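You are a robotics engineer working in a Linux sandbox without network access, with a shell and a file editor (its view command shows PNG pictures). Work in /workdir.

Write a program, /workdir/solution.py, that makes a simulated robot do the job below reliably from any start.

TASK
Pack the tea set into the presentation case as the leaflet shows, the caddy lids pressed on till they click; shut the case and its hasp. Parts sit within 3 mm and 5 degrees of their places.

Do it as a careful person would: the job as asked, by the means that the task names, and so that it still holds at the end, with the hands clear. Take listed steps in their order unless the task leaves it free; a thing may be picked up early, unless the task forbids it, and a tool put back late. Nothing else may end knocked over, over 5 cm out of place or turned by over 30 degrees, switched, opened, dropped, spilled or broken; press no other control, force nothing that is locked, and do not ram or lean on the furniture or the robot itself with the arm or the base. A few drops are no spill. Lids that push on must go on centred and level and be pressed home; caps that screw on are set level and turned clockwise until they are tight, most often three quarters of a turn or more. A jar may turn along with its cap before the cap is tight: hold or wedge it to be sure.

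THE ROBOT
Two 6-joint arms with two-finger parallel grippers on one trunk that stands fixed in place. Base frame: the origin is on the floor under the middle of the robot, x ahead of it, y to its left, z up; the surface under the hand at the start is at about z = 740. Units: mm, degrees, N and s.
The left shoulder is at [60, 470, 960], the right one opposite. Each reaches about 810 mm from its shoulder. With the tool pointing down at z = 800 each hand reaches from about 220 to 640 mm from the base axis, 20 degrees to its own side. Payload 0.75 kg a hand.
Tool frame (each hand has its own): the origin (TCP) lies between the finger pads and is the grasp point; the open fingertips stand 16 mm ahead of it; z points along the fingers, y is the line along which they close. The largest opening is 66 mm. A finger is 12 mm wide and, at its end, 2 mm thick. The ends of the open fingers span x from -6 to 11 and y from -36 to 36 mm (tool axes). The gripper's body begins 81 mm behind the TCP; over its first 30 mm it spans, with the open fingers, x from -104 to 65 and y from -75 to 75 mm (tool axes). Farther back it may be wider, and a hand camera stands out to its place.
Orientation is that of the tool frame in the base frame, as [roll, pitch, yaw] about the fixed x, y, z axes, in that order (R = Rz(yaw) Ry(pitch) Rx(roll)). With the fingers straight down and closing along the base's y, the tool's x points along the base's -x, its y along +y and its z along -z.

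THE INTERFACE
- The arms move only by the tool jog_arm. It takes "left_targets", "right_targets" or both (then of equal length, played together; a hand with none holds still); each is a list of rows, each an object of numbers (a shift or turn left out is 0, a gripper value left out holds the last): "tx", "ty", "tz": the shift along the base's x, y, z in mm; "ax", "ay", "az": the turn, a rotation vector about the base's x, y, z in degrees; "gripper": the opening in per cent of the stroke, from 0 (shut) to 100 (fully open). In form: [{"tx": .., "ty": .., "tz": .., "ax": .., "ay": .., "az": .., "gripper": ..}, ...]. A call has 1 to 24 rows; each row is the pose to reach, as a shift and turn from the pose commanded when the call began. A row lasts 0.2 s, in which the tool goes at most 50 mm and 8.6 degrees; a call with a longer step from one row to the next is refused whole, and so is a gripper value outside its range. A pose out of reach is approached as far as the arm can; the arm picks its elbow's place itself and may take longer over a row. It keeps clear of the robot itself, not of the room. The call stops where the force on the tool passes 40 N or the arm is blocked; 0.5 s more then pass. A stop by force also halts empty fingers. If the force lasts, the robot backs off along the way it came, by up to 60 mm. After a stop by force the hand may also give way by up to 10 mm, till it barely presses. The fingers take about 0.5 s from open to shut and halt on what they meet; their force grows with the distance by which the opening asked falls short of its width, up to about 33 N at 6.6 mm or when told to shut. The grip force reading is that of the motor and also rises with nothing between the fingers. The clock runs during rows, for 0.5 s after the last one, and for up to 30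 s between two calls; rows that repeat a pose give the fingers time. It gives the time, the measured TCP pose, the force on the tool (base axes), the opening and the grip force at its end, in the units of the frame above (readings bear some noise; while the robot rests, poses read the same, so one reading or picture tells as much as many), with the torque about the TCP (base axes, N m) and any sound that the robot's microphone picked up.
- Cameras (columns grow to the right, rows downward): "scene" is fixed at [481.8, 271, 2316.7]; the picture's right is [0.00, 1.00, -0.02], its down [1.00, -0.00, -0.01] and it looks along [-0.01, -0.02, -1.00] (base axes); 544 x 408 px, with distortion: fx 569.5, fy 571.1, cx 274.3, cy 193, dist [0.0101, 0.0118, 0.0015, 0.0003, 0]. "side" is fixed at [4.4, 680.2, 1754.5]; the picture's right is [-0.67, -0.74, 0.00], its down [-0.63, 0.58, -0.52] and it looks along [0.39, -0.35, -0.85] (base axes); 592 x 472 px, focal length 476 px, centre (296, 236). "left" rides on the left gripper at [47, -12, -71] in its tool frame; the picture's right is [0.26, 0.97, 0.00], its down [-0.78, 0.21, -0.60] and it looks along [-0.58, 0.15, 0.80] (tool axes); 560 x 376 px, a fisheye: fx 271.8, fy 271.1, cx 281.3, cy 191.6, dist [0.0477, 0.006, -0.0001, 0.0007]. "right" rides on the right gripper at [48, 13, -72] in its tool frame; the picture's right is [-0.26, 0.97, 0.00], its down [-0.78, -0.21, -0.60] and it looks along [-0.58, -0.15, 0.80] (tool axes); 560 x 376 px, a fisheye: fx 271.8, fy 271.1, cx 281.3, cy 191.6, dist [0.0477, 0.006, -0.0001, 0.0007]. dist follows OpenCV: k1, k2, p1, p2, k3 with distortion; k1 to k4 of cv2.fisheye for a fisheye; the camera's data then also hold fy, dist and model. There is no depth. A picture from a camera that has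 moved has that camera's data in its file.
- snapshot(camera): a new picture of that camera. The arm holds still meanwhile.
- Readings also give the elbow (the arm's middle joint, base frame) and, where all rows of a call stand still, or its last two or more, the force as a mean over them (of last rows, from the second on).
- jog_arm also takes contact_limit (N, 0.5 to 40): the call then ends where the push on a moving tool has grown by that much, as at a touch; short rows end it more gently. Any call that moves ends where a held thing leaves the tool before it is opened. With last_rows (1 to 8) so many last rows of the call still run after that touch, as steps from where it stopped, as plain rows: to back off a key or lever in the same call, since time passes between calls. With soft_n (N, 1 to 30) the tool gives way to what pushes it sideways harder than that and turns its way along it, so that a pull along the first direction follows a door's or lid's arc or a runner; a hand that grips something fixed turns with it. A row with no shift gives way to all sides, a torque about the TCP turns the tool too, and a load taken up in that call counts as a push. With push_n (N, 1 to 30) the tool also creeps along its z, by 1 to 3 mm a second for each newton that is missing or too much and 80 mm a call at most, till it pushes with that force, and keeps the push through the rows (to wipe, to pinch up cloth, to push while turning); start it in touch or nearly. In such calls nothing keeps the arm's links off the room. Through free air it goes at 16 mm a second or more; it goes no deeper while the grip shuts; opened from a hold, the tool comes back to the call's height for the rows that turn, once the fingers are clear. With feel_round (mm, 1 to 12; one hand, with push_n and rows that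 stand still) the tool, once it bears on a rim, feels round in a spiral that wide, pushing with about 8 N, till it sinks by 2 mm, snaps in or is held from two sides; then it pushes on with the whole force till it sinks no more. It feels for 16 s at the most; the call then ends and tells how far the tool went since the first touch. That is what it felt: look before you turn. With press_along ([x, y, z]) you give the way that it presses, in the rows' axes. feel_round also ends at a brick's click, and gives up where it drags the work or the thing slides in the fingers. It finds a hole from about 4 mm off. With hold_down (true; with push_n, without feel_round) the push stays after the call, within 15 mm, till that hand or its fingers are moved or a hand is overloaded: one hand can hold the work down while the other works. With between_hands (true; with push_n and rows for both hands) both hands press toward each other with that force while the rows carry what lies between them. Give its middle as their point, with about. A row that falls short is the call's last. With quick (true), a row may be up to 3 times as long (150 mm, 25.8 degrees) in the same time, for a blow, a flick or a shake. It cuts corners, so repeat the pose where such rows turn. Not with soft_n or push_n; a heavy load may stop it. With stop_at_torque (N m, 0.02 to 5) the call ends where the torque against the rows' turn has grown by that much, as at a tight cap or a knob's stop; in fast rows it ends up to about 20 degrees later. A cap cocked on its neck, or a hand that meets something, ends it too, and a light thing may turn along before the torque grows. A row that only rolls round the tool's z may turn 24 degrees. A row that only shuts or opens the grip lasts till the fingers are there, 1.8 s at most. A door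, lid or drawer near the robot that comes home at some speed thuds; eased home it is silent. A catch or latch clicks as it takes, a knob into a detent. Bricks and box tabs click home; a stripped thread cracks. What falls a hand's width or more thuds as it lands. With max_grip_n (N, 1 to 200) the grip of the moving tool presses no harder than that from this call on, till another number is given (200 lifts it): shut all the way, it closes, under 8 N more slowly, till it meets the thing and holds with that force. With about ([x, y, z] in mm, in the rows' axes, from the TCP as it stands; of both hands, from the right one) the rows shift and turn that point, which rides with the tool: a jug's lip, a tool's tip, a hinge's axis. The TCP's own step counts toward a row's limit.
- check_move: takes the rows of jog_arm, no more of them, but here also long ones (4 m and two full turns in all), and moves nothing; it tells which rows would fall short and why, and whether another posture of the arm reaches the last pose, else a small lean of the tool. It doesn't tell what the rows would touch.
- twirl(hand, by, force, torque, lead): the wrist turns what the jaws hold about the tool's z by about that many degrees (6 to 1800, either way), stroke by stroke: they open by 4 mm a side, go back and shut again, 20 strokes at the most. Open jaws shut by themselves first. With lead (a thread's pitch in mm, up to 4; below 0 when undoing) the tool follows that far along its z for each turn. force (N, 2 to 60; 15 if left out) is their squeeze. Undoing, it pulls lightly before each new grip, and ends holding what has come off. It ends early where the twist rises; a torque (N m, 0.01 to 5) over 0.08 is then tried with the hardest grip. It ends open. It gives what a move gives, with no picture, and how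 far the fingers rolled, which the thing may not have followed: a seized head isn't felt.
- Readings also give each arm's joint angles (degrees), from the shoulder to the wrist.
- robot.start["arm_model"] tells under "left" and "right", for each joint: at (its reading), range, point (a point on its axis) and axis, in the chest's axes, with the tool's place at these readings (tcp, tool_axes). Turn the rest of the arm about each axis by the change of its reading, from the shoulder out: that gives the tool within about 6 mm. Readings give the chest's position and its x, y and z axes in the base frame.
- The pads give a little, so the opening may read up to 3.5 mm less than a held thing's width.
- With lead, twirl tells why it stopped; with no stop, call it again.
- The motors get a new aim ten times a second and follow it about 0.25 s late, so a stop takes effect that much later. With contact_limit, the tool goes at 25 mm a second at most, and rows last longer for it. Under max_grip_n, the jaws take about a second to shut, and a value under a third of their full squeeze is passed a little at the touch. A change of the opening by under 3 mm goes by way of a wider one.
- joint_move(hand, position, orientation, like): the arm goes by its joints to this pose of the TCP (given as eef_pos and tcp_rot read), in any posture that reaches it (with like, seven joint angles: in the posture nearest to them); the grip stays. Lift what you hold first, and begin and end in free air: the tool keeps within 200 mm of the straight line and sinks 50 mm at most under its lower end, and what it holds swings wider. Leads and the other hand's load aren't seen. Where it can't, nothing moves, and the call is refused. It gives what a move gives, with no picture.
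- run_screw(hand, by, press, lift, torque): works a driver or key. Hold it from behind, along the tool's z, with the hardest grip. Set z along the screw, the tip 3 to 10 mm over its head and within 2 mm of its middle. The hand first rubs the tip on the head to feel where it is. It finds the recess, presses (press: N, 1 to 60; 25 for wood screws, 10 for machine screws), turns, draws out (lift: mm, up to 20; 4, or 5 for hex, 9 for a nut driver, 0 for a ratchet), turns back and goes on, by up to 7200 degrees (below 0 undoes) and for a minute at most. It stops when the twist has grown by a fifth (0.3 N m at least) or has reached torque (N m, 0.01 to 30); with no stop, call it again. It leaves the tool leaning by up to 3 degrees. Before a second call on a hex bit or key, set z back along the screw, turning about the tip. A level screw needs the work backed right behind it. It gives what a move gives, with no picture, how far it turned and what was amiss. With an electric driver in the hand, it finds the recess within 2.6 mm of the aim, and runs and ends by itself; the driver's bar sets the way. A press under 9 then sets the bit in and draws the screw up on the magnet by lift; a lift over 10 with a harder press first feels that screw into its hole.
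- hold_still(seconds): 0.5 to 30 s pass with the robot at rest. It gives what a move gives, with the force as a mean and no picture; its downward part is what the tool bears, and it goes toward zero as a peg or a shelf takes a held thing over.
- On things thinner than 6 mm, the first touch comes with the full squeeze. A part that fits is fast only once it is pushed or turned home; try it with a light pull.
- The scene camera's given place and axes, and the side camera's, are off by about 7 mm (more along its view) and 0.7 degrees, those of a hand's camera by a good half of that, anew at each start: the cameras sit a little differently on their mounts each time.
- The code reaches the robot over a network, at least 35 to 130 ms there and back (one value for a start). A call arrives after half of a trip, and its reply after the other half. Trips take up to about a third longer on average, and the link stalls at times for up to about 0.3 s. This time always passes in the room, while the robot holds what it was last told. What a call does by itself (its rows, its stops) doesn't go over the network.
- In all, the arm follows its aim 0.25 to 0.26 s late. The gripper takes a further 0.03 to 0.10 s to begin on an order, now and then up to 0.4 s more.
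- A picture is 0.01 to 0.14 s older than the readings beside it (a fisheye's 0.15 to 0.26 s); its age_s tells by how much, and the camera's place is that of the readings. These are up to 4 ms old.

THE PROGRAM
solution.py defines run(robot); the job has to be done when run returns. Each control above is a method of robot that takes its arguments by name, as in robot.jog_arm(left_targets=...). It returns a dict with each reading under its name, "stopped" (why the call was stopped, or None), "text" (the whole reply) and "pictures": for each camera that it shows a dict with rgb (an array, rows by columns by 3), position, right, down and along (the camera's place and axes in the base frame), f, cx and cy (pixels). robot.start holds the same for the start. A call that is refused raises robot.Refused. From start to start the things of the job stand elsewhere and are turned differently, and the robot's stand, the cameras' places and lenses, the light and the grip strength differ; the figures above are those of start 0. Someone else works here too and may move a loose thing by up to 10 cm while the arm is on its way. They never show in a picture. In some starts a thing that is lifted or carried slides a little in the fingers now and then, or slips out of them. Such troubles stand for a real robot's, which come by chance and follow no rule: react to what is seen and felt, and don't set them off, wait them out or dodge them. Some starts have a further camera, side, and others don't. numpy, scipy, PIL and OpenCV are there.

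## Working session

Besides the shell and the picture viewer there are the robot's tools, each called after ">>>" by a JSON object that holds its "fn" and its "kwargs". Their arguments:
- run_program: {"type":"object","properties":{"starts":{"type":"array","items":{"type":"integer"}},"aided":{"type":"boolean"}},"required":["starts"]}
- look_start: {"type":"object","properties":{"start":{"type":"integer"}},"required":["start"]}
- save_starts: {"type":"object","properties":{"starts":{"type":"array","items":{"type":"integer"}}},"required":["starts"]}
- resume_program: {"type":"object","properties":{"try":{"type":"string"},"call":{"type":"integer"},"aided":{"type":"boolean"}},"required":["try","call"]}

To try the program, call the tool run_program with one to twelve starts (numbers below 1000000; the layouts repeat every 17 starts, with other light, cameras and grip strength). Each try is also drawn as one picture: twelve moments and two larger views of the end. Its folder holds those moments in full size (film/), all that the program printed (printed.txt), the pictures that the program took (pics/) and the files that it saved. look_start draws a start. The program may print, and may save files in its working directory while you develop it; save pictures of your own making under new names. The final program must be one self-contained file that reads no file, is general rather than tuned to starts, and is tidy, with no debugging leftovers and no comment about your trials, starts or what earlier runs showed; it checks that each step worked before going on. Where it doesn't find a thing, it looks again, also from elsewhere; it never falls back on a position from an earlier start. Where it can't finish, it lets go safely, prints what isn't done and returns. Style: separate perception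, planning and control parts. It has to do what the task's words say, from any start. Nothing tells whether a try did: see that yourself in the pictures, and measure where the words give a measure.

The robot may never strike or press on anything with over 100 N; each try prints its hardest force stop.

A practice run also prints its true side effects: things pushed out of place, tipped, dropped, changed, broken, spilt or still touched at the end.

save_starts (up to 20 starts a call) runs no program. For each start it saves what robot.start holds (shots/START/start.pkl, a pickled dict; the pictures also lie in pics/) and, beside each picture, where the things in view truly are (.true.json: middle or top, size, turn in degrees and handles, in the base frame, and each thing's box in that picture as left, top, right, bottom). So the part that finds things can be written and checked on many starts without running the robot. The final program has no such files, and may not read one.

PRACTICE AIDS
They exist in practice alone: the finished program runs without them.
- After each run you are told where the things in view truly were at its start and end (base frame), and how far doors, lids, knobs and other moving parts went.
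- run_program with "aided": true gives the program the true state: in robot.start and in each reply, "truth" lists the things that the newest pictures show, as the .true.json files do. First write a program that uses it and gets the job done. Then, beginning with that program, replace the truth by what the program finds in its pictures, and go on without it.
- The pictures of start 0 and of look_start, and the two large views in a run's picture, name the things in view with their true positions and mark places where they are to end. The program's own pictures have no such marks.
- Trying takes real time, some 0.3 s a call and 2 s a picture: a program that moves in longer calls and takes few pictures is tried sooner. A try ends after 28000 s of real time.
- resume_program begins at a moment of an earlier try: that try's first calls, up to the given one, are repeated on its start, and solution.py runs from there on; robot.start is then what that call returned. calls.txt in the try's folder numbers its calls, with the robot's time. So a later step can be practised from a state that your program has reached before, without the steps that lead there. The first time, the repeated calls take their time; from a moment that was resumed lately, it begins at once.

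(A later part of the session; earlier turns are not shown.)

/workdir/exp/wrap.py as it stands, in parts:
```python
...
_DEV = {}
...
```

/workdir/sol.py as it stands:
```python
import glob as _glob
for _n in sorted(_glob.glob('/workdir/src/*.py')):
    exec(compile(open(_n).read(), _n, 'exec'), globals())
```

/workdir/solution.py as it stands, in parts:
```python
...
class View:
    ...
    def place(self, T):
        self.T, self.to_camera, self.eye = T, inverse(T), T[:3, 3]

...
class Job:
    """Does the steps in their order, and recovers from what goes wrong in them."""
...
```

```bash
cd /workdir; cat exp/to.py; ls runs/048_start100; ls runs/048_start100/film; ls runs/048_start100/pics | head; ls runs/048_start100/pics | wc -l; cat exp/rec.py exp/wrap.py exp/e13.py exp/ck.py exp/pic.py exp/nv.py; df -h /workdir
```

```text
"to.py RUNPREFIX.. -> true offsets of the packed parts in the case's frame"
from mk import *
import glob, collections
NAMES={'teapot':'teapot','infuser':'infuser','teapot lid':'teapot lid','pitcher':'pitcher','tea sieve':'sieve','red caddy':'red caddy','green caddy':'green caddy','red caddy lid':'red lid','green caddy lid':'green lid','bamboo saucer':'saucer','flowered cup':'cup','bamboo scoop':'scoop'}
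ALL=collections.defaultdict(list)
for pre in sys.argv[1:]:
  for f in sorted(glob.glob('runs/%s*/calls.pkl'%pre)):
    run=f.split('/')[1]; C=[c for c in calls_of(run,False) if c[0]!='note']
    obs=collections.defaultdict(list)
    case=[t for c in C for t in c[2].get('truth') or [] if t['name']=='presentation case'][-1]
    for c in C:
        tr=c[2].get('truth') or []; cs=[t for t in tr if t['name']=='presentation case']
        if not cs: continue
        T=pose([*cs[0]['centre'][:2],740],turn_z(cs[0]['yaw']))@pose([0,3.3,0])
        for t in tr:
            if t['name'] in NAMES:
                p=apply(inverse(T),np.array(t['centre']))
                for pl in PLACES:
                    if pl.shape.name==NAMES[t['name']] and norm(p-apply(pl.T,pl.shape.middle))<9: obs[pl.name].append((cs[0],t,p))
    if len(obs)<10: continue
    # last sighting of each part, and a turn of the case's frame within its rounding
    P={k:v[-1] for k,v in obs.items()}; G={pl.name:apply(pl.T,pl.shape.middle) for pl in PLACES}
    same=[k for k in P if P[k][0]['yaw']==case['yaw']]
    a=min(np.arange(-.6,.61,.1),key=lambda a:sum(norm((turn_z(a)@P[k][2]-G[k])[:2])**2 for k in same))
    out=[]
    for k in G:
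        if k in P:
            d=turn_z(a*(k in same))@P[k][2]-G[k]; ALL[k].append(d)
            if norm(d[:2])>2.2 or P[k][1]['tilt']>2: out.append('%s %.1f %s tilt %d'%(k,norm(d[:2]),np.round(d,1),P[k][1]['tilt']))
    print(run,len(P),'teapot turn',wrap(2*(P['teapot'][1]['yaw']-P['teapot'][0]['yaw']))/2,'scoop turn',wrap(2*(P['scoop'][1]['yaw']-P['scoop'][0]['yaw']))/2 if 'scoop' in P else None,out)
for k,v in ALL.items(): v=np.array(v); print('%-12s'%k,len(v),'mean',np.round(v.mean(0),1),'sd',np.round(v.std(0),1),'max %.1f'%np.hypot(v[:,0],v[:,1]).max())
calls.txt
film
film.png
pics
printed.txt
solution.py
00_0s.png
01_37s.png
02_103s.png
03_156s.png
04_234s.png
05_316s.png
06_494s.png
07_650s.png
08_850s.png
09_994s.png
10_1164s.png
11_1264s.png
000_left.json
000_left.png
000_right.json
000_right.png
000_scene.json
000_scene.png
000_side.json
000_side.png
004_scene.json
004_scene.png
394

# ---------------- development wrapper (not part of the final program)
import pickle as _pickle
np.set_printoptions(suppress=True, precision=1, linewidth=200)
_LOGF = open('log.txt', 'w')
def say(*a):
    print(*a, file=_LOGF, flush=True)
class Recorder:
    def __init__(s, robot):
        s._r = robot; s.start = robot.start; s.Refused = robot.Refused; s.n = 0; s.last = robot.start
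        s._f = open('calls.pkl', 'wb'); s._put('start', {}, robot.start)
    def _put(s, name, kw, o):
        o = dict(o)
        if o.get('pictures'):
            o['pictures'] = {c: dict(p, rgb=cv2.imencode('.png', np.asarray(p['rgb'])[..., :3], [cv2.IMWRITE_PNG_COMPRESSION, 1])[1].tobytes()) for c, p in o['pictures'].items()}
        _pickle.dump((name, kw, o), s._f); s._f.flush()
    def __getattr__(s, name):
        f = getattr(s._r, name)
        def call(**kw):
            o = f(**kw); s.n += 1; s._put(name, kw, o); s.last = o if 'time_s' in o else s.last
            extra = {k: v for k, v in o.items() if not k.startswith(('left_', 'right_', 'chest')) and k not in ('text', 'pictures', 'truth', 'time_s', 'stops so far') and 'allow a turn' not in k and not k.startswith('stopped in') and v}
            if extra: say('   call', s.n, name, extra)
            return o
        return call
    def note(s, kind, **k):
        _pickle.dump(('note', dict(k, kind=kind, n=s.n), {}), s._f); s._f.flush()

class _Saver(_pickle.Pickler):
    def persistent_id(s, o):
        if isinstance(o, Recorder): return ('robot',)
        if isinstance(o, type) and globals().get(o.__name__) is o and o.__module__ == Recorder.__module__: return ('g', o.__name__)
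        if isinstance(o, (Turned, Scoop)): return ('s', o.name)
        if isinstance(o, Place): return ('p', o.name)
class _Loader(_pickle.Unpickler):
    def persistent_load(s, k):
        if k[0] == 'robot': return s.robot
        if k[0] == 'g': return globals()[k[1]]
        return next(x for x in (TEA_SET if k[0] == 's' else PLACES) if x.name == k[1])
_DEV = {}
def checkpoint(job, label=''):
    robot = _DEV['robot']; n = robot.n + _DEV.get('base', 0)
    say('== checkpoint', n, label, 't', robot.last['time_s'], 'cpu %.0f' % time.process_time())
    import gzip
    for v in job.rig.eyes.blank.values(): v.image = v.raw = v.labels = None; v.inset = np.round(v.inset)
    with gzip.open('ck%d.pkl' % n, 'wb', 1) as f: _Saver(f, 4).dump(job)
def load_checkpoint(path, robot):
    import gzip
    L = _Loader(gzip.open(path, 'rb')); L.robot = robot
    return L.load()
def dev_begin(robot):
    "gives the recorder and the resumed job, if any"
    import os, re
    robot = _DEV['robot'] = Recorder(robot); job = None
    if robot.start['time_s'] > 0:
        run, n = open('/workdir/resume.txt').read().split()
        _DEV['base'] = int(n); job = load_checkpoint('/workdir/runs/%s/ck%s.pkl' % (run, n), robot)
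        for p in job.world.parts: p.grip = getattr(p, 'grip', Part(p.shape, p.T).grip)
    return robot, job
def dev_view(kind, view, seen, was):
    robot = _DEV['robot']; d = difference(seen.T, was.T)
    say('   %s #%d %s merit %.2f d %s tilt %.1f' % (kind, robot.n, seen.shape.name, seen.merit, d, seen.tilt), {k[0]: '%d/%d' % tuple(v) for k, v in view.support.items()}, view.astray or '')
    robot.note('view', what=kind, shape=seen.shape.name, T=seen.T, was=was.T, cam=view.T, merit=seen.merit, hidden=np.packbits(view.hidden))
def dev_note(kind, view, world):
    robot = _DEV['robot']
    say('   %s #%d' % (kind, robot.n), {k[0]: '%d/%d' % tuple(v) for k, v in getattr(view, 'support', {}).items()}, getattr(view, 'astray', '') or '')
    robot.note('lidview', what=kind, cam=view.T, case=world.case, lid=world.lid_angle, hidden=np.packbits(view.hidden))
def dev_snap(rig, arm):
    side = arm.side
    picture = rig.robot.snapshot(camera=side)['pictures'][side]
    dev_note('snap', View(picture, arm.pose @ rig.calibration.mount(side)), rig.world)
    if 'side' in _DEV.get('cams', ()): rig.robot.snapshot(camera='side')
def dev_trouble(e):
    import traceback
    say('!! trouble:', e, '' if isinstance(e, Trouble) else traceback.format_exc())
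    _DEV['troubles'] = _DEV.get('troubles', 0) + 1
    if _DEV['troubles'] > _DEV.get('most', 7): raise SystemError('too many troubles')

_stock = Rig.take_stock
def take_stock(self):
    _DEV['stock'] = _DEV.get('stock', 0) + 1
    if _DEV['stock'] > 7: raise SystemError('too many surveys')
    _stock(self)
Rig.take_stock = take_stock
def run(robot):
    robot, job = dev_begin(robot)
    job = job or Job(robot)
    job.rig.vain_eyes = getattr(job.rig, 'vain_eyes', [])
    try:
        job.work()
        print('DONE')
    except Trouble as e:
        print('FAILED', e); checkpoint(job, 'giving up'); _DEV['stock'] = 0
        job.give_up(e)
    except SystemError as e:
        print('FAILED', e)
    checkpoint(job, 'end')
    print('calls', robot.n, 'cpu %.0f' % time.process_time(), 'case', job.world.case[:2, 3], heading(job.world.case[:3, 0]), 'missing', [s.name for s in job.world.missing()])
"job, views = at(RUN, checkpoint, upto): the job at a checkpoint, with the later calls' readings and looks taken in"
from mk import *
import sol, gzip
sol.say=lambda *a:None
np.set_printoptions(precision=1,suppress=True,linewidth=200)
class L(pickle.Unpickler):
    def persistent_load(s,k):
        if k[0]=='robot': return s.robot
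        if k[0]=='g': return getattr(sol,k[1])
        return next(x for x in (TEA_SET if k[0]=='s' else PLACES) if x.name==k[1])
def job_at(run,n,robot=None):
    l=L(gzip.open(f'/workdir/runs/{run}/ck{n}.pkl','rb')); l.robot=robot or Fake(None); job=l.load()
    for p in job.world.parts: p.refused=getattr(p,'refused',False); p.grip=getattr(p,'grip',Part(p.shape,p.T).grip)
    return job
def at(run,n,upto,base=0):
    robot=Fake(None); job=job_at(run,n,robot); rig=job.rig; views=[]; top=None
    it=(c for c in calls_of(run,False) if c[0]!='note'); next(it)
    for i,(name,k,o) in enumerate(it,1+base):
        if i<=n: continue
        if i>upto: break
        if name=='snapshot': o['pictures']={c:dict(p,rgb=cv2.imdecode(np.frombuffer(p['rgb'],np.uint8),1)) for c,p in o['pictures'].items()}
        robot.o=o
        if name=='jog_arm': rig.arms['right_targets' in k].take(o)
        elif k['camera']=='scene': top=rig.eyes.find_landmarks()
        elif k['camera'] in SIDES: v=rig.eyes.look(rig.arms[k['camera']=='right']); v.n=i; v.truth=o.get('truth'); views.append(v)
    for v in views: rig.eyes.relocate(v)
    return job,views,top
"pic.py run:n ... -> the pictures of those calls"
from dev import *
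from mont import mont
ims=[]; cols=2; sc=1.0
for a in sys.argv[1:]:
    if a.startswith('c='): cols=int(a[2:]); continue
    if a.startswith('s='): sc=float(a[2:]); continue
    run,ns=a.split(':'); C=[c for c in calls_of(run,False) if c[0]!='note']
    for n in ns.split(','):
        for p in C[int(n)][2]['pictures'].values():
            im=np.ascontiguousarray(cv2.imdecode(np.frombuffer(p['rgb'],np.uint8),1)[...,::-1]); cv2.putText(im,run+':'+n,(2,12),0,.45,(0,255,255)); ims.append(im)
mont(ims,'v/a.png',cols,sc)
"views of a run's notes: nv.py run n1 n2 ... [full] [half=..]"
from mk import *
from mont import mont
S={s.name:s for s in TEA_SET}
def notes(run):
    pic=None; out=[]; start=None
    for name,kw,o in calls_of(run,False):
        if name=='start': start=o
        if name=='snapshot': pic=(kw['camera'],o['pictures'][kw['camera']]); tr=o.get('truth')
        if name=='note' and kw['kind']=='view': out.append(dict(kw,pic=pic[1],side=pic[0],truth=tr))
    G={}
    for side in SIDES:
        p=start['pictures'].get(side) if start.get('pictures') else None
        G[side]=white_balance(dict(p,rgb=cv2.imdecode(np.frombuffer(p['rgb'],np.uint8),1))) if p and start['time_s']==0 else np.ones(3)
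    for n in out: n['gains']=n.get('gains',G[n['side']])
    return out
def view_of(n):
    p=dict(n['pic'],rgb=cv2.imdecode(np.frombuffer(n['pic']['rgb'],np.uint8),1)); v=View(p,n['cam'],n['gains']); v.hidden=np.unpackbits(n['hidden']).reshape(376,560); return v
def agree(shape,T,v,half=45,n=300,label='',reach=3):
    p=apply(T,shape.middle); e=shape.outline(apply(inverse(T),v.eye)).placed(T); m=v.match(e,reach,v.hidden); P=e.point[m.visible]; miss=m.misses(v,P)
    im=crop(v,p,half,n,(),None); _,pr=gaze(None or vars(sys.modules['sol']),v,p,half,n)
    for u,f,d in zip(pr(P),m.found,miss): cv2.circle(im,(int(u[0]*4),int(u[1]*4)),5,(0,0,255) if not f else (0,255,0) if abs(d)<.9 else (255,100,0) if d>0 else (0,220,255),-1,cv2.LINE_AA,2)
    cv2.putText(im,label,(2,12),0,.45,(255,255,255)); return im
if __name__=='__main__':
    N={n['n']:n for n in notes(sys.argv[1])}; ims=[]; full='full' in sys.argv
    for a in sys.argv[2:]:
        if not a.isdigit(): continue
        n=N[int(a)]; v=view_of(n); sh=S[n['shape']]; lab='%s %s %.2f'%(a,n['what'],n['merit'])
        if full:
            im=draw(v,[(apply(n['T'],sh.outline(apply(inverse(n['T']),v.eye)).point),(0,0,255))],1.0); cv2.putText(im,lab,(2,12),0,.45,(255,255,255)); ims.append(im)
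        else: ims.append(agree(sh,n['T'],v,max(45,sh.span+8),label=lab))
    mont(ims,'v/a.png',3 if full else 5,1)
Filesystem      Size  Used Avail Use% Mounted on
/dev/vda        252G  4.8G   77G   6% /
```

```bash
cd /workdir; tail -120 runs/048_start105/calls.txt | cut -c1-200
```

```text
320 579.6 s jog_arm
321 581.2 s jog_arm
322 582.6 s jog_arm
323 584.0 s jog_arm
324 584.1 s snapshot
325 585.4 s jog_arm
326 586.6 s jog_arm
327 587.6 s jog_arm
328 589.4 s jog_arm
329 589.5 s snapshot
330 591.2 s jog_arm
331 591.3 s snapshot
332 592.6 s jog_arm
333 592.7 s snapshot
334 594.0 s jog_arm
335 595.8 s jog_arm
336 596.8 s jog_arm
337 598.3 s jog_arm
338 599.7 s jog_arm
339 601.1 s jog_arm
340 601.2 s snapshot
341 602.5 s jog_arm
342 603.7 s jog_arm
343 605.0 s jog_arm
344 607.0 s jog_arm
345 607.1 s snapshot
346 608.8 s jog_arm
347 608.9 s snapshot
348 610.2 s jog_arm
349 610.2 s snapshot
350 612.1 s jog_arm
351 613.1 s jog_arm
352 614.7 s jog_arm
353 616.1 s jog_arm
354 617.6 s jog_arm
355 617.7 s snapshot
356 619.0 s jog_arm
357 620.2 s jog_arm
358 621.5 s jog_arm
359 623.3 s jog_arm
360 623.4 s snapshot
361 625.1 s jog_arm
362 625.2 s snapshot
363 626.5 s jog_arm
364 626.6 s snapshot
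365 628.5 s jog_arm
366 629.5 s jog_arm
367 631.1 s jog_arm
368 632.5 s jog_arm
369 633.9 s jog_arm
370 634.0 s snapshot
371 635.3 s jog_arm
372 636.5 s jog_arm
373 637.5 s jog_arm
374 639.5 s jog_arm
375 639.6 s snapshot
376 641.2 s jog_arm
377 641.3 s snapshot
378 642.6 s jog_arm
379 642.7 s snapshot
380 644.6 s jog_arm
381 645.6 s jog_arm
382 646.6 s jog_arm
383 648.0 s jog_arm
384 649.4 s jog_arm
385 649.5 s snapshot
386 650.8 s jog_arm
387 652.0 s jog_arm
388 653.0 s jog_arm
389 654.8 s jog_arm
390 654.9 s snapshot
391 656.6 s jog_arm
392 656.7 s snapshot
393 658.0 s jog_arm
394 658.0 s snapshot
395 659.9 s jog_arm
396 660.9 s jog_arm
397 662.4 s jog_arm
398 663.8 s jog_arm
399 665.2 s jog_arm
400 665.3 s snapshot
401 666.6 s jog_arm
402 667.8 s jog_arm
403 668.8 s jog_arm
404 670.8 s jog_arm
405 670.9 s snapshot
406 672.6 s jog_arm
407 672.7 s snapshot
408 674.0 s jog_arm
409 674.1 s snapshot
410 676.0 s jog_arm
411 677.0 s jog_arm
412 678.5 s jog_arm
413 679.9 s jog_arm
414 681.3 s jog_arm
415 681.4 s snapshot
416 682.7 s jog_arm
417 683.9 s jog_arm
418 684.9 s jog_arm
419 686.9 s jog_arm
420 687.0 s snapshot
421 688.8 s jog_arm
422 688.9 s snapshot
423 690.1 s jog_arm
424 690.2 s snapshot
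425 692.2 s jog_arm
426 693.2 s jog_arm
427 694.7 s jog_arm
428 696.1 s jog_arm
429 697.5 s jog_arm
430 697.6 s snapshot
431 698.9 s jog_arm
432 700.1 s jog_arm
433 701.1 s jog_arm
434 703.1 s jog_arm
435 703.2 s snapshot
436 704.1 s jog_arm
437 705.9 s jog_arm
438 707.9 s jog_arm
439 708.0 s snapshot
```

View /workdir/runs/048_start108/film.png

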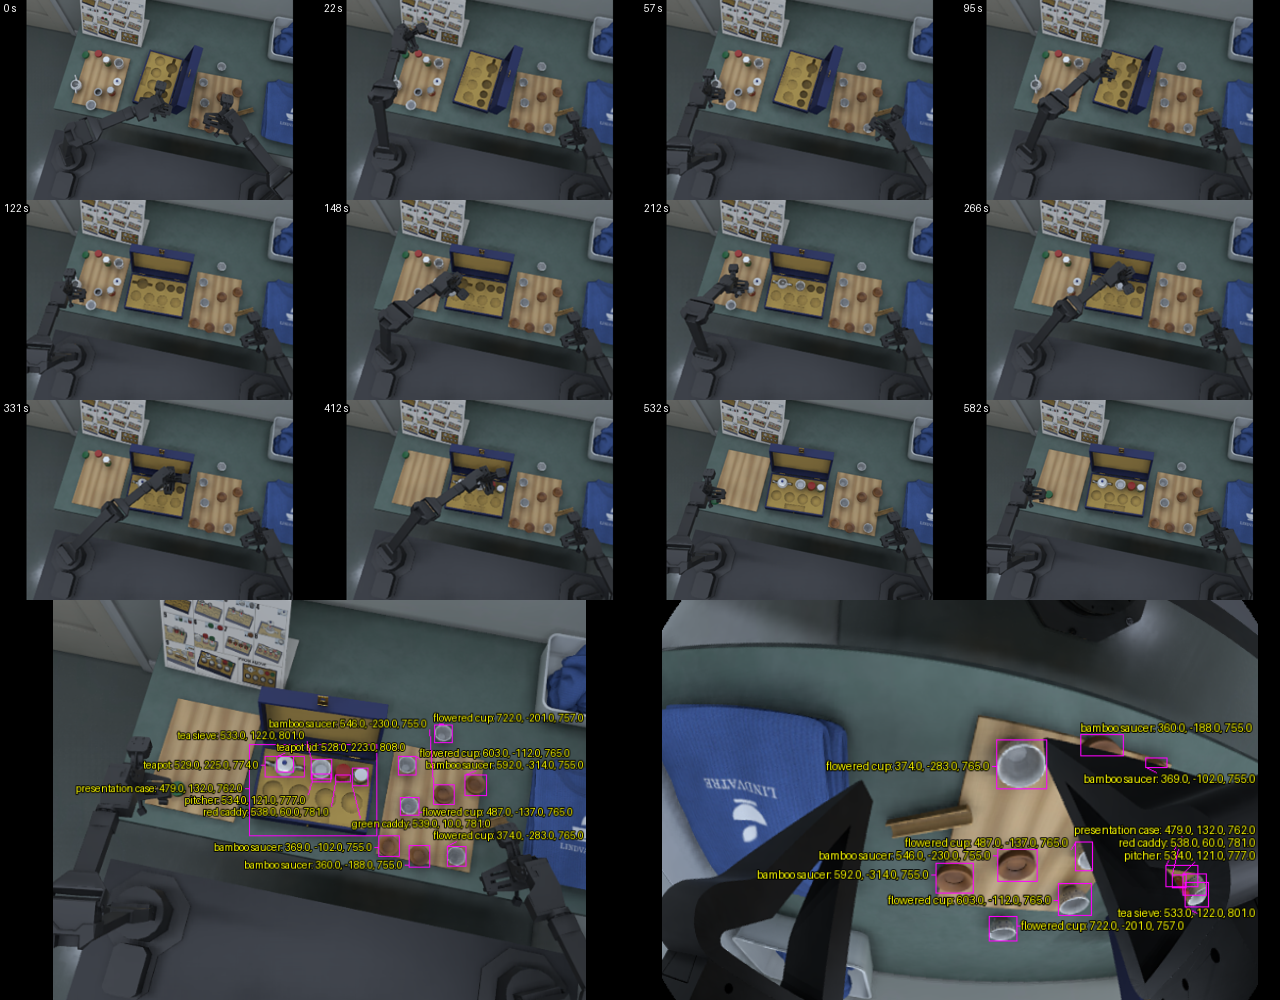

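```bash
cd /workdir; ls runs/048_start108/pics | grep png | tail -50 | tr '\n' ' '; cat runs/048_start108/pics/004_scene.json | head -c 600; cat mont.py; cat exp/mk.py dev.py
```

```text
158_left.png 160_left.png 169_left.png 171_left.png 181_left.png 184_left.png 186_left.png 195_left.png 197_left.png 209_left.png 213_left.png 215_left.png 222_left.png 225_left.png 235_left.png 239_left.png 241_left.png 250_left.png 252_left.png 259_left.png 266_left.png 269_left.png 271_left.png 279_left.png 281_left.png 290_left.png 293_left.png 296_left.png 303_left.png 306_scene.png 308_left.png 313_left.png 316_left.png 318_left.png 328_left.png 331_scene.png 333_left.png 338_left.png 341_left.png 343_left.png 350_left.png 353_scene.png 355_left.png 360_left.png 363_left.png 365_left.png 373_left.png 376_scene.png 378_left.png 383_left.png {"position": [61.2, 27.8, 2277.9], "right": [0.2004, -0.9797, 0.0], "down": [-0.939, -0.1921, -0.2854], "along": [0.2796, 0.0572, -0.9584], "f": 569.5, "cx": 274.3, "cy": 193.0, "fy": 571.1, "dist": [0.0101, 0.0118, 0.0015, 0.0003, 0], "model": "radial", "age_s": 0.044}import sys,cv2,numpy as np
def mont(files,out,cols=2,scale=1.0,label=True):
    ims=[]
    for f in files:
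        im=cv2.imread(f) if isinstance(f,str) else f
        im=cv2.resize(im,None,fx=scale,fy=scale,interpolation=cv2.INTER_CUBIC if scale>1 else cv2.INTER_AREA)
        if label and isinstance(f,str): cv2.putText(im,f.split('/')[-1][:-4],(4,14),0,0.5,(0,255,255),1)
        ims.append(im)
    h=max(i.shape[0] for i in ims); w=max(i.shape[1] for i in ims)
    rows=(len(ims)+cols-1)//cols
    M=np.zeros((rows*h,cols*w,3),np.uint8)
    for k,i in enumerate(ims): M[k//cols*h:k//cols*h+i.shape[0],k%cols*w:k%cols*w+i.shape[1]]=i
    cv2.imwrite(out,M)
if __name__=='__main__':
    mont(sys.argv[4:],sys.argv[1],int(sys.argv[2]),float(sys.argv[3]))
from dev import *
from sol import *
RUNS={int(os.path.basename(r).split('start')[1]):os.path.basename(r) for r in glob.glob('/workdir/runs/01[123]_start*')}
def truth_of(run):
    d={}
    for n,k,o in calls_of(run,False):
        for t in o.get('truth') or []: d[(t['name'],tuple(t['centre']))]=t
    return list(d.values())
def load(i):
    D=pickle.load(open(f'/workdir/exp/sv{i}.pkl','rb'))
    for v in D['views']+[D['top']]:
        v.image=cv2.GaussianBlur(v.raw.astype(np.float32),(0,0),0.6)*np.float32(v.gains); v.labels=materials(v.image)
        h,w=v.hidden.shape; v.cluttered=grown(cv2.resize(np.uint8(~D['world'].in_work_area(v.on_level(np.mgrid[1.5:w:4,1.5:h:4].T,TABLE_Z))),(w,h)),3)
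    return D
class Fake:
    def __init__(s,start): s.start=start
    def snapshot(s,**k): return s.o
if __name__=='__main__':
  for i in range(17):
    it=(c for c in calls_of(RUNS[i]) if c[0]!='note'); robot=Fake(next(it)[2]); rig=Rig(robot); views=[]
    rig.world.survey_from_above(rig.eyes.overhead(robot.start['pictures']['scene']))
    for n,k,o in it:
        robot.o=o
        if n=='jog_arm': rig.arms['right_targets' in k].take(o)
        elif k['camera']=='scene': top=rig.eyes.find_landmarks()
        else: views.append(rig.eyes.look(rig.arms[k['camera']=='right']))
    a=[v.astray for v in views if v.astray]
    for v in views: rig.eyes.relocate(v)
    if a: print('astray',a)
    top.place(rig.calibration.mount('scene'))
    print(i,len(views),' '.join('%d/%d'%tuple(np.sum(list(v.support.values()),0)) if v.support else '-' for v in views))
    for v in views+[top]:
        v.gains=(v.image/np.maximum(cv2.GaussianBlur(v.raw.astype(np.float32),(0,0),0.6),1e-6))[200,280]; del v.image, v.labels
    pickle.dump(dict(world=rig.world,views=views,top=top,truth=truth_of(RUNS[i])),open(f'exp/sv{i}.pkl','wb'))
def rig_of(i):
    D=load(i); rig=Rig(Fake(next(calls_of(RUNS[i]))[2])); W=D['world']; rig.world=W; rig.calibration=W.calibration; rig.eyes.world=W; rig.eyes.calibration=W.calibration
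    for a in rig.arms: a.calibration=W.calibration; a.angles=a.linkage.solve(rig.parking_pose(a))[0]
    S={s.name:s for s in TEA_SET}; W.parts=[Part(S[n],T,1.0) for n,T in pickle.load(open(f'/workdir/exp/parts{i}.pkl','rb'))]
    return rig,D
def survey_of(run,upto):
    it=(c for c in calls_of(run) if c[0]!='note'); robot=Fake(next(it)[2]); rig=Rig(robot); views=[]
    rig.world.survey_from_above(rig.eyes.overhead(robot.start['pictures']['scene']))
    for i,(n,k,o) in enumerate(it):
        if i>=upto: break
        robot.o=o
        if n=='jog_arm': rig.arms['right_targets' in k].take(o)
        elif k['camera']=='scene': top=rig.eyes.find_landmarks()
        else: views.append(rig.eyes.look(rig.arms[k['camera']=='right']))
    for v in views: rig.eyes.relocate(v)
    return rig,views,top
import sys,glob,json,pickle,os
def load_src(*names):
    g={}
    for n in names or sorted(glob.glob('/workdir/src/*.py')):
        exec(compile(open(n).read(),n,'exec'),g)
    return g
def shot(i): return pickle.load(open(f'/workdir/shots/{i}/start.pkl','rb'))
def shot_truth(i):
    d={}
    for f in glob.glob(f'/workdir/shots/{i}/pics/*.true.json'):
        for t in json.load(open(f))['things']: d[(t['name'],tuple(t['centre']))]=t
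    return list(d.values())
import numpy as np, cv2
np.set_printoptions(suppress=True,precision=2,linewidth=200)
def log_of(run): return pickle.load(open(f'/workdir/runs/{run}/log.pkl','rb'))
def ortho(g,pic,T,F,xr,yr,z,s=3):
    xs=np.arange(xr[0],xr[1],1/s); ys=np.arange(yr[1],yr[0],-1/s)
    X,Y=np.meshgrid(xs,ys); P=np.stack([X,Y,0*X+z],-1)
    uv=g['Lens'](pic).project(g['apply'](g['inverse'](T)@F,P)).astype(np.float32)
    return cv2.remap(np.ascontiguousarray(pic['rgb'][...,::-1]),uv[...,0],uv[...,1],cv2.INTER_CUBIC)
def grid(im,xr,yr,s,step=20,col=(255,255,255)):
    o=im.copy()
    for x in range(int(np.ceil(xr[0]/step))*step,int(xr[1]),step):
        u=int(round((x-xr[0])*s)); cv2.line(o,(u,0),(u,o.shape[0]),col,1); cv2.putText(im,str(x),(u+1,10),0,0.35,(0,255,255))
    for y in range(int(np.ceil(yr[0]/step))*step,int(yr[1]),step):
        v=int(round((yr[1]-y)*s)); cv2.line(o,(0,v),(o.shape[1],v),col,1); cv2.putText(im,str(y),(1,v-1),0,0.35,(0,255,255))
    return cv2.addWeighted(im,0.8,o,0.2,0)
PAL=np.array([[0,0,0],[70,100,60],[200,200,200],[120,170,220],[0,220,255],[0,120,140],[30,70,160],[60,0,255],[0,90,255],[0,255,0],[0,150,90],[160,30,30],[255,150,60]],np.uint8)
def cal_of(g,run):
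    D=pickle.load(open(f'/workdir/exp/cal_{run}.pkl','rb'))
    for r in D['views']:
        r['view']=g['View'](r['pic'],r['T'],r['G']); r['view'].hidden=r['hidden']
    return D
def gaze(g,v,p,half,n=240,up=(0,0,1)):
    "pinhole crop looking at p; returns image and projector"
    z=g['unit'](p-v.eye); x=np.cross(z,up); x=g['unit'](x if np.linalg.norm(x)>.05 else np.cross(z,[1,0,0])); y=np.cross(z,x); d=np.linalg.norm(p-v.eye)
    s=(np.arange(n)+.5)/n*2*half-half; P=p+s[None,:,None]*x+s[:,None,None]*y
    uv=v.project(P).astype(np.float32); im=cv2.remap(np.ascontiguousarray(v.raw[...,::-1]),uv[...,0],uv[...,1],cv2.INTER_CUBIC)
    def pr(Q):
        q=Q-v.eye; q=q*(d/(q@z))[...,None]; return np.stack([(q@x+half)/2/half*n-.5,(q@y+half)/2/half*n-.5],-1)
    return im,pr
def calls_of(run,decode=True):
    f=open(run if '/' in run else f'/workdir/runs/{run}/calls.pkl','rb')
    while True:
        try: name,kw,o=pickle.load(f)
        except (EOFError,pickle.UnpicklingError): return
        if decode:
            for p in (o.get('pictures') or {}).values(): p['rgb']=cv2.imdecode(np.frombuffer(p['rgb'],np.uint8),1)
        yield name,kw,o
class Replay:
    class Refused(Exception): pass
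    def __init__(s,run):
        s.it=(c for c in calls_of(run) if c[0]!='note'); s.start=next(s.it)[2]; s.n=0; s.last=s.start
    def note(s,*a,**k): pass
    def __getattr__(s,name):
        def call(**kw):
            n,k,o=next(s.it); s.n+=1; s.last=o
            assert n==name,(s.n,n,name)
            return o
        return call
def draw(v,items,s=2.0,gain=1.2):
    "items: (points,colour)"
    im=cv2.resize(np.uint8(np.clip(v.image[...,::-1]*gain,0,255)),None,fx=s,fy=s,interpolation=cv2.INTER_CUBIC)
    for P,c in items:
        if len(P):
            for u in (v.project(P)+.5)*s-.5:
                if np.all(np.abs(u)<5000): cv2.circle(im,(int(round(u[0])),int(round(u[1]))),1,c,-1)
    return im
def crop(v,p,half=50,n=200,parts=(),hidden=None,labels=False,gain=1.15):
    import sol
    g=vars(sol); z=sol.unit(p-v.eye); x=np.cross(z,(0,0,1.)); x=sol.unit(x if np.linalg.norm(x)>.05 else np.cross(z,[1,0,0])); y=np.cross(z,x); d=np.linalg.norm(p-v.eye)
    s=(np.arange(n)+.5)/n*2*half-half; uv=v.project(p+s[None,:,None]*x+s[:,None,None]*y).astype(np.float32)
    im=cv2.remap(PAL[v.labels],uv[...,0],uv[...,1],cv2.INTER_NEAREST) if labels else np.uint8(np.clip(cv2.remap(np.ascontiguousarray(v.raw[...,::-1]),uv[...,0],uv[...,1],cv2.INTER_CUBIC)*gain,0,255))
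    if hidden is not None: im[(cv2.remap(hidden,uv[...,0],uv[...,1],cv2.INTER_NEAREST)>0)&(np.indices((n,n)).sum(0)%6==0)]=(255,0,255)
    for part in parts:
        Q=part if isinstance(part,np.ndarray) else sol.apply(part.T,part.shape.outline(sol.apply(sol.inverse(part.T),v.eye)).point)
        q=Q-v.eye; q=q*(d/(q@z))[...,None]
        for u in np.stack([(q@x+half)/2/half*n-.5,(q@y+half)/2/half*n-.5],-1): cv2.circle(im,(int(round(u[0]*4)),int(round(u[1]*4))),3,(0,0,255),-1,cv2.LINE_AA,2)
    return im
```

```bash
cd /workdir; P=runs/048_start108/pics; ./py mont.py v/a.png 3 0.9 $P/279_left.png $P/281_left.png $P/303_left.png $P/328_left.png $P/350_left.png $P/373_left.png; cat src/i_world.py src/g_calibration.py
```

```text
# ======================================================================
# Perception: what stands where
# ======================================================================

class Solid:
    """An obstacle: a distance function in the frame T, and points that enclose it."""

    def __init__(self, T, distance, points):
        self.to_own, self.distance = inverse(T), distance
        points = apply(T, points)
        self.low, self.high = points.min(0), points.max(0)


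def block(low, high, T=np.eye(4)):
    low, high = vec(*low), vec(*high)
    return Solid(T, lambda points: box_distance(points, low, high), box_points(low, high))


def leaning_board(corners):
    """The leaflet as an obstacle: it stands on the near side of its outline and leans back."""
    along = np.roll(corners, -1, 0) - corners
    normals = unit(np.cross(along, UP))
    normals *= np.sign(np.sum(normals * (corners - corners.mean(0)), 1))[:, None]
    normals[:, 2] = 0.3 * np.maximum(-normals[:, 0], 0.0)
    offsets = np.sum(normals * corners, 1) + 10.0
    return Solid(pose(), lambda points: np.max(points @ normals.T - offsets, -1),
                 np.vstack([corners - 20.0, corners + vec(20, 20, 320)]))


class World:
    """The case, the boards, the leaflet and the parts, as far as they have been seen."""

    def __init__(self, calibration):
        self.calibration = calibration
        self.board_names, self.leaflet, self.parts, self.unknown = [], None, [], []
        self.lid_angle, self.lid_touched, self.hasp_shut = LID_OPEN, False, False

    @property
    def case(self):
        return self.calibration.landmark('case')

    @property
    def lid(self):
        return self.case @ lid_pose(self.lid_angle)

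    @property
    def boards(self):
        return [self.calibration.landmark(name) for name in self.board_names]

    @property
    def middle(self):
        """The point between the boards, by which the table and what surrounds it are placed."""
        return np.mean([T[:3, 3] for T in self.boards], 0)

    @property
    def edge(self):
        """How far ahead the table begins."""
        return self.middle[0] - TABLE_NEAR

    def landmarks(self):
        return {name: self.calibration.landmark(name) for name in ['case'] + self.board_names}

    def behind_case(self, eye, points, margin=0.0):
        """Whether the lid, or for points beside it the case's lower half, stands in the line of sight."""
        return crosses_box(self.lid, LID_BOX, eye, points, margin) | (
            crosses_box(self.case, CASE_BOX, eye, points, margin) & ~self.over_case(points, 1.0))

    def landmark_outline(self, name, eye):
        """The edges of a landmark, in its own frame, that the case leaves in sight."""
        if name == 'case' and not self.lid_angle:
            return shut_case_outline(eye)
        filled = [part.place.name for part in self.parts if part.place]
        edges = case_outline(eye, filled) if name == 'case' else board_outline(eye)
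        T = self.calibration.landmark(name)
        return edges[~self.behind_case(apply(T, eye), apply(T, edges.point), 2.5)]

    def survey_from_above(self, view):
        """Finds the case, the boards and the leaflet afresh in an overhead view."""
        lid_angles = [0.0, 45.0, 60.0, 75.0, 88.0, LID_OPEN] if self.lid_touched else [LID_OPEN]
        seen, boards = spot_case(view, lid_angles, self.case if self.parts else None), spot_boards(view)
        if not seen or len(boards) < 2:
            return False
        case, self.lid_angle = seen
        before, self.board_names = self.landmarks() if self.board_names else {}, ['left board', 'right board']
        for name, T in zip(['case'] + self.board_names, [case] + boards):
            self.calibration.set_landmark(name, T)
        self.follow(before)
        self.update_leaflet(view)
        return True

    def update_leaflet(self, view):
        """Takes the leaflet's outline from an overhead view, unless that shows less of it than an earlier one."""
        def area(corners):
            return 0.0 if corners is None else cv2.contourArea(np.float32(corners[:, :2]))

        corners = spot_leaflet(view)
        if area(corners) > 0.9 * area(self.leaflet):
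            self.leaflet = corners

    def in_work_area(self, points):
        x, y, _ = np.moveaxis(points - self.middle, -1, 0)
        return (x > -TABLE_NEAR - 3) & (x < 400) & (y > -595) & (y < 575) & ~self.on_leaflet(points)

    def on_leaflet(self, points):
        return np.False_ if self.leaflet is None else leaning_board(self.leaflet).distance(points) <= 0

    def over_case(self, points, margin=0.0):
        return np.all(np.abs(apply(inverse(self.case), points)[..., :2]) < CASE_HALF + margin, -1)

    def ground(self, points):
        """The height of what lies under the points: the table, a board or the case's insert."""
        height = np.full(np.shape(points)[:-1], TABLE_Z)
        for T in self.boards:
            height[np.all(np.abs(apply(inverse(T), points)[..., :2]) < BOARD_HALF, -1)] += BOARD_THICK
        return np.where(self.over_case(points), TABLE_Z + INSERT_TOP, height)

    def dropped(self, shape, T):
        """The pose at which the shape, lowered straight, meets the ground."""
        points = apply(T, shape.body)
        return shifted(T, UP * np.max(self.ground(points) - points[:, 2]))

    def follow(self, before):
        """Parts go along with the landmark that bears them; before has the landmarks' earlier poses."""
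        for name, T in before.items():
            change, half = self.calibration.landmark(name) @ inverse(T), CASE_HALF if name == 'case' else BOARD_HALF
            for part in self.parts:
                if np.all(np.abs(apply(inverse(T), part.middle)[:2]) < half):
                    part.T = change @ part.T

    def packed(self, place):
        return next((part for part in self.parts if part.place is place), None)

    def beneath(self, place):
        """The packed parts on which the one at this place stands."""
        return [self.packed(place.base)] + self.beneath(place.base) if place and place.base else []

    def target_at(self, place):
        """The target at a place; where the part stands on another, it goes halfway toward that one's middle."""
        T = self.case @ place.T
        if place.base:
            off = self.packed(place.base).top - T[:3, 3]
            T = shifted(T, off * vec(1, 1, 0) * (1.0 if place.shape in CADDY_LIDS else 0.5))
        return Target(T, place)

    def seated(self, part, place):
        """The part's pose, level and at the place's height."""
        return pose([*part.middle[:2], place.T[2, 3] + TABLE_Z], turn_z(heading(part.T[:3, 0])))

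    def place_under(self, part):
        """The open place, if any, in which the part seems to sit."""
        for place in PLACES:
            if place.shape is part.shape and not self.packed(place) and all(self.beneath(place)):
                if norm(part.middle - apply(self.case @ place.T, part.shape.middle)) < 8.0 and part.tilt < 15.0:
                    return place
        return None

    def skew(self, part):
        """The angle by which a part that is not round is turned from the case's long side."""
        return 0.0 if part.shape.round else wrap(2 * (heading(part.T[:3, 0]) - heading(self.case[:3, 0]))) / 2

    def is_seated(self, part, place, leeway=0.0):
        """Whether the part is seen to sit at the place, both in the case and on the part that bears it."""
        goal, shape = self.case @ place.T, part.shape
        aside = norm((part.middle - goal[:3, 3])[:2])
        astride = max([0.0] + [norm((part.middle - base.middle)[:2]) for base in self.beneath(place)])
        raised = apply(part.T, shape.body[shape.body[:, 2] == 0.0])[:, 2].max() - goal[2, 3]
        turned = abs(self.skew(part))
        say('   judged', part.middle - apply(goal, shape.middle), 'tilt %.1f turned %.1f aside %.1f raised %.1f astride %.1f' % (part.tilt, turned, aside, raised, astride))  #DEV
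        return max(aside - (2.0 if place.base else 3.6), astride - 3.2, raised - 5.0,
                   part.tilt - 5.0, turned - 3.5) < leeway

    def missing(self):
        """The shape of each part of the set that has not been found."""
        return [shape for shape, count in TEA_SET.items()
                for _ in range(count - sum(part.shape is shape for part in self.parts))]

    def case_hulls(self):
        return [apply(self.case, box_points(*CASE_BOX, 6)), apply(self.lid, box_points(*LID_BOX, 6))]

    def covers(self):
        """Convex things that may hide the landmarks; a packed part counts from just above the insert."""
        floor = vec(-np.inf, -np.inf, TABLE_Z + INSERT_TOP + 4.0)
        return [np.maximum(hull, floor) if part.place else hull for part in self.parts for hull in part.hulls()]

    def case_solids(self, T=None):
        """The case's lower half and its lid, as it stands or at the pose T."""
        T = self.case if T is None else T
        return [Solid(T, case_distance, box_points(*CASE_BOX)),
                Solid(T @ lid_pose(self.lid_angle), lid_distance,
                      np.vstack([box_points(*LID_BOX), box_points(*HASP_BOX)]))]

    def part_solids(self, but=()):
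        parts = [part for part in self.parts if part not in but]
        return ([Solid(part.T, part.shape.distance, np.vstack(part.shape.hulls)) for part in parts]
                + [block(spot - vec(28, 28, 7), spot + vec(28, 28, 52)) for spot in self.unknown])

    def grounds(self, case=None):
        """What parts stand on: the table, the boards and the case's lower half."""
        table = block((self.edge - 15, -1500, 0), (1500, 1500, TABLE_Z))
        corners = box_points(vec(*-BOARD_HALF, 0), vec(*BOARD_HALF, BOARD_THICK))
        return [table, self.case_solids(case)[0]] + [Solid(T, board_distance, corners) for T in self.boards]

    def furniture(self):
        """The robot's stand, the wall shelf and the linen at the table's right end, and the leaflet."""
        x, y = self.middle[:2]
        solids = [block((-300, -700, 0), (176, 700, 872)), block((x - 325, -1500, 1257), (1500, y - 649, 2000)),
                  block((x - 200, -1500, 0), (1500, y - 600, TABLE_Z + 35))]
        return solids + ([] if self.leaflet is None else [leaning_board(self.leaflet)])

    def obstacles(self, but=()):
        return self.furniture() + self.case_solids()[1:] + self.part_solids(but)

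    def solids(self, but=()):
        return self.grounds() + self.obstacles(but)

    def hidden_at(self, view, point, but=()):
        """The pixels in which something may hide a part at the point."""
        mask = np.zeros_like(view.hidden)
        case, lid = self.case_hulls()
        if not self.over_case(point, 10.0):
            ahead = point + np.linspace(0, 1, 40)[:, None] * (view.eye - point)
            for solid, hull in zip(self.case_solids(), (case, lid)):
                if solid.distance(apply(solid.to_own, ahead)).min() < 30.0 and self.behind(view, point, solid):
                    paint_hull(mask, view, hull)
        sight = unit(point - view.eye)
        for part in self.parts:
            offset = part.middle - point
            if part not in but and offset @ sight < -5.0 and norm(np.cross(offset, sight)) < 100.0:
                for hull in part.hulls():
                    paint_hull(mask, view, hull)
        return grown(mask, 2) | view.hidden

    @staticmethod
    def behind(view, point, solid):
        """Whether the way from the point to the camera leads toward the solid."""
        here, nearer = solid.distance(apply(solid.to_own, [point, point + 20.0 * unit(view.eye - point)]))
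        return nearer < here + 3.0

# ======================================================================
# Perception: a Kalman filter on the arms' errors, the cameras' mounts and the fixed landmarks
# ======================================================================

def small_poses(steps):
    """Poses of an array of shifts and rotation vectors."""
    T = np.zeros(steps.shape[:-1] + (4, 4))
    T[..., :3, :3] = Rotation.from_rotvec(steps[..., 3:].reshape(-1, 3), degrees=True).as_matrix().reshape(
        steps.shape[:-1] + (3, 3))
    T[..., :3, 3] = steps[..., :3]
    T[..., 3, 3] = 1.0
    return T


def table_poses(places):
    """Poses on the table of an array of x, y and yaw."""
    zero = np.zeros(places.shape[:-1] + (1,))
    return small_poses(np.concatenate([places[..., :2], zero + TABLE_Z, zero, zero, places[..., 2:]], -1))


class Calibration:
    """Knows where the tools and cameras truly are, and the poses of the case and the boards."""

    JOINT_ERROR = [2.0, 2.0, 2.0, 3.0, 3.0, 3.0]
    SLACK = vec(0.15, 0.15, 0.15, 0.2, 0.2, 0.2)
    SLACK_TRAVEL = 25.0

    def __init__(self, start, linkages):
        self.linkages = linkages
        self.blocks, self.x, self.P = {}, np.zeros(0), np.zeros((0, 0))
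        self.base, self.last_angles = {}, {}
        for side in SIDES:
            self.base[side] = inverse(read_pose(start, side)) @ camera_pose(start['pictures'][side])
            self.last_angles[side] = linkages[side].angles(start)
            self._add((side, 'joints'), self.JOINT_ERROR)
            self._add((side, 'sag'), [0.5, 0.5, 0.5, 0.5])
            self._add((side, 'stand'), [1.0, 1.0, 3.0, 0.1, 0.1, 0.1])
            self._add((side, 'slack'), self.SLACK)
            self._add((side, 'mount'), [3.5, 3.5, 3.5, 0.3, 0.3, 0.3])
        self.base['scene'] = camera_pose(start['pictures']['scene'])
        self._add(('scene', 'mount'), [6.0, 6.0, 12.0, 0.6, 0.6, 0.6])

    def _add(self, name, sigmas):
        n, m = len(self.x), len(sigmas)
        self.blocks[name] = slice(n, n + m)
        self.x = np.r_[self.x, np.zeros(m)]
        self.P = np.pad(self.P, (0, m))
        self.P[n:, n:] = np.diag(np.square(sigmas))

    def _part(self, name, x=None):
        return (self.x if x is None else x)[..., self.blocks[name]]

    def loosen(self, name, sigmas):
        block = self.blocks[name]
        self.P[block, block] += np.diag(np.square(sigmas))

    def set_landmark(self, name, T, sigmas=(25.0, 25.0, 5.0)):
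        if name not in self.blocks:
            self._add(name, sigmas)
        block = self.blocks[name]
        self.x[block] = T[0, 3], T[1, 3], heading(T[:3, 0])
        self.P[block], self.P[:, block] = 0.0, 0.0
        self.loosen(name, sigmas)

    def landmark(self, name, x=None):
        return table_poses(self._part(name, x))

    def joint_errors(self, side, angles, x=None):
        errors = self._part((side, 'joints'), x) + self._part((side, 'slack'), x) + 0 * angles
        errors[..., 1:5] += self._part((side, 'sag'), x) * self.linkages[side].loads(angles)[..., 1:5]
        return errors

    def stand(self, side, x=None):
        shoulder = pose(self.linkages[side].shoulder)
        return shoulder @ small_poses(self._part((side, 'stand'), x)) @ inverse(shoulder)

    def tool(self, side, angles, x=None):
        """The tool's true pose at the angles that the motors read."""
        return self.stand(side, x) @ self.linkages[side].tool(angles + self.joint_errors(side, angles, x))

    def angles_for(self, side, T):
        """The angles that the motors have to read for the tool to be at T, and the reach to spare."""
        true, spare = self.linkages[side].solve(inverse(self.stand(side)) @ T)
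        return true - self.joint_errors(side, true - self._part((side, 'joints'))), spare

    def mount(self, name, x=None):
        return self.base[name] @ small_poses(self._part((name, 'mount'), x))

    def seat_camera(self, side, position):
        self.x[self.blocks[side, 'mount']][:3] = apply(inverse(self.base[side]), position)

    def state(self):
        return self.x.copy(), self.P.copy()

    def restore(self, state):
        self.x, self.P = (array.copy() for array in state)

    def forget_slack(self, side, keep):
        block = self.blocks[side, 'slack']
        self.x[block] *= keep
        self.P[block] *= keep
        self.P[:, block] *= keep
        self.loosen((side, 'slack'), self.SLACK * math.sqrt(1 - keep ** 2))

    def travel(self, side, angles):
        """The part of a joint's error that the model leaves out is forgotten as the arm moves."""
        self.forget_slack(side, 0.9 * math.exp(-norm(angles - self.last_angles[side]) / self.SLACK_TRAVEL))
        self.last_angles[side] = angles
        self.linkages[side].errors = self.joint_errors(side, angles)

    def _twists(self, place):
        """How a pose, given as a function of the state, shifts at the origin and turns with each state entry."""
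        step = 1e-3
        T = place(np.vstack([self.x, self.x + step * np.eye(len(self.x))]))
        D = (T[1:] - T[0]) @ inverse(T[0]) / step
        return np.c_[D[:, :3, 3], D[:, 2, 1], D[:, 0, 2], D[:, 1, 0]].T

    def doubt(self, view, camera, place, points):
        """The largest standard deviation, in pixels, of where the points show."""
        twists = self._twists(place) - self._twists(camera)
        shifts = twists[:3].T[:, None] + np.cross(twists[3:].T[:, None], points)
        J = (view.project(points + 1e-3 * shifts) - view.project(points)) / 1e-3
        return math.sqrt(np.einsum('ipc,ij,jpc->p', J, self.P, J, optimize=True).max())

    def explain_turn(self, camera, rotvec):
        """The likeliest state in which the camera is turned by so much."""
        J = self._twists(camera)[3:]
        return self.x + self.P @ J.T @ np.linalg.solve(J @ self.P @ J.T, np.radians(rotvec))

    def observe(self, view, camera, shapes, reaches, guess=None):
        """Updates the state from the edges in a view; gives how many of each shape's edges agree, and show.

        camera and each shape's place are functions of the state; shapes are (outline, place, hidden pixels).
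        """
        prior, precision = self.x.copy(), np.linalg.inv(self.P)
        if guess is not None:
            self.x = guess
        camera_twists = self._twists(camera)
        twists = [self._twists(place) - camera_twists for _, place, _ in shapes]
        view.place(camera(self.x))
        for reach in reaches:
            width = max(0.45, 0.22 * reach)
            found = []
            for outline, place, hidden in shapes:
                T = place(self.x)
                edges = outline(apply(inverse(T), view.eye))
                found.append((edges.point, view.match(edges.placed(T), reach, hidden)))
            for _ in range(3):
                information, pull, counts = precision.copy(), precision @ (prior - self.x), []
                for (_, place, _), (points, matches), twist in zip(shapes, found, twists):
                    A, b, agreeing = matches.normal_equations(view, apply(place(self.x), points), np.zeros(3), width)
                    information += twist.T @ A @ twist
                    pull += twist.T @ b
                    counts.append((agreeing, matches.visible.sum()))
                self.x = self.x + np.linalg.solve(information, pull)
                view.place(camera(self.x))
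        self.P = np.linalg.inv(information)
        self.P = (self.P + self.P.T) / 2
        return counts
```

View /workdir/v/a.png

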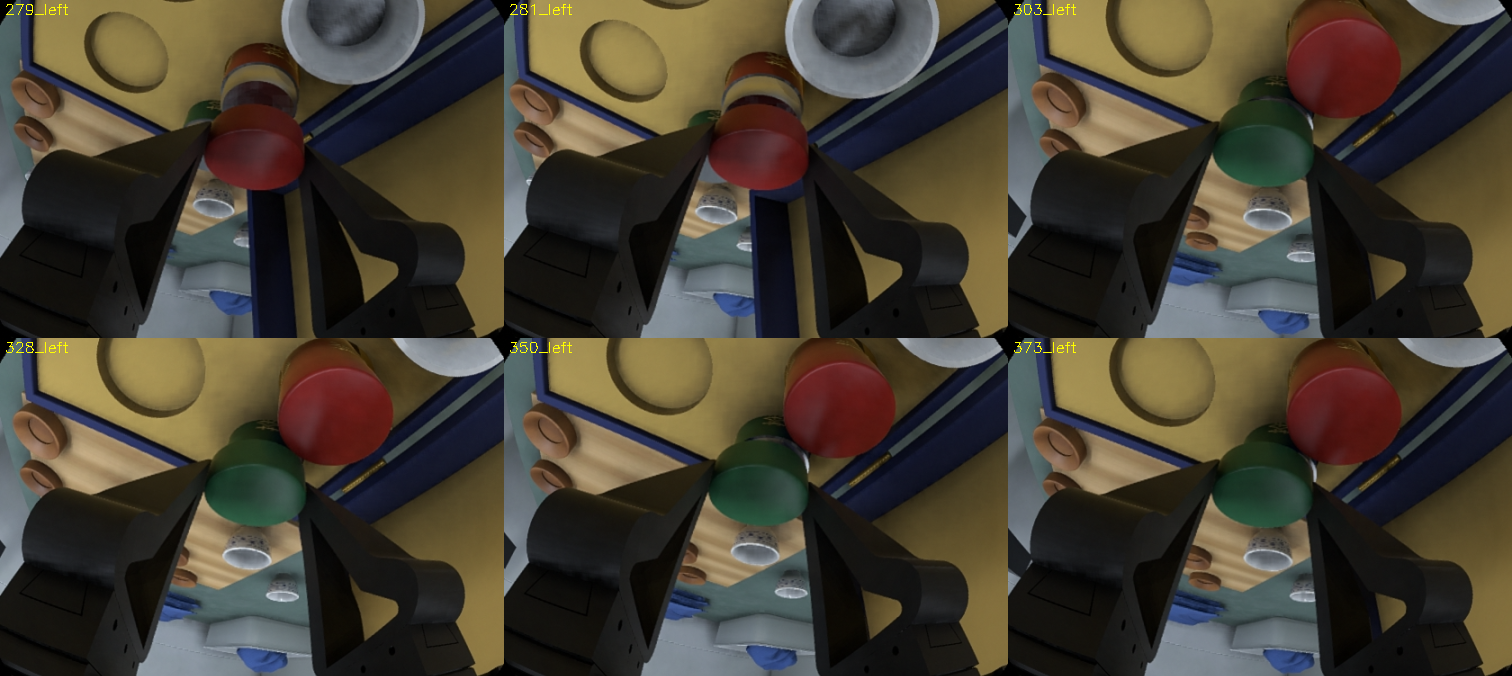

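```bash
cd /workdir; cp solution.py /tmp/solution_048.py; rm -rf /tmp/src_048; cp -r src /tmp/src_048
cat > exp/e17.py <<'E'

_fill = Job.fill
def fill(self, place):
    _DEV[place.name] = _DEV.get(place.name, 0) + 1
    if place.name == 'saucer 1' or _DEV[place.name] > 4: raise SystemError('enough')
    _fill(self, place)
Job.fill = fill
_DEV['most'] = 3
E
./build exp/rec.py exp/wrap.py exp/e13.py exp/e17.py
```

```text
3771 solution.py
```

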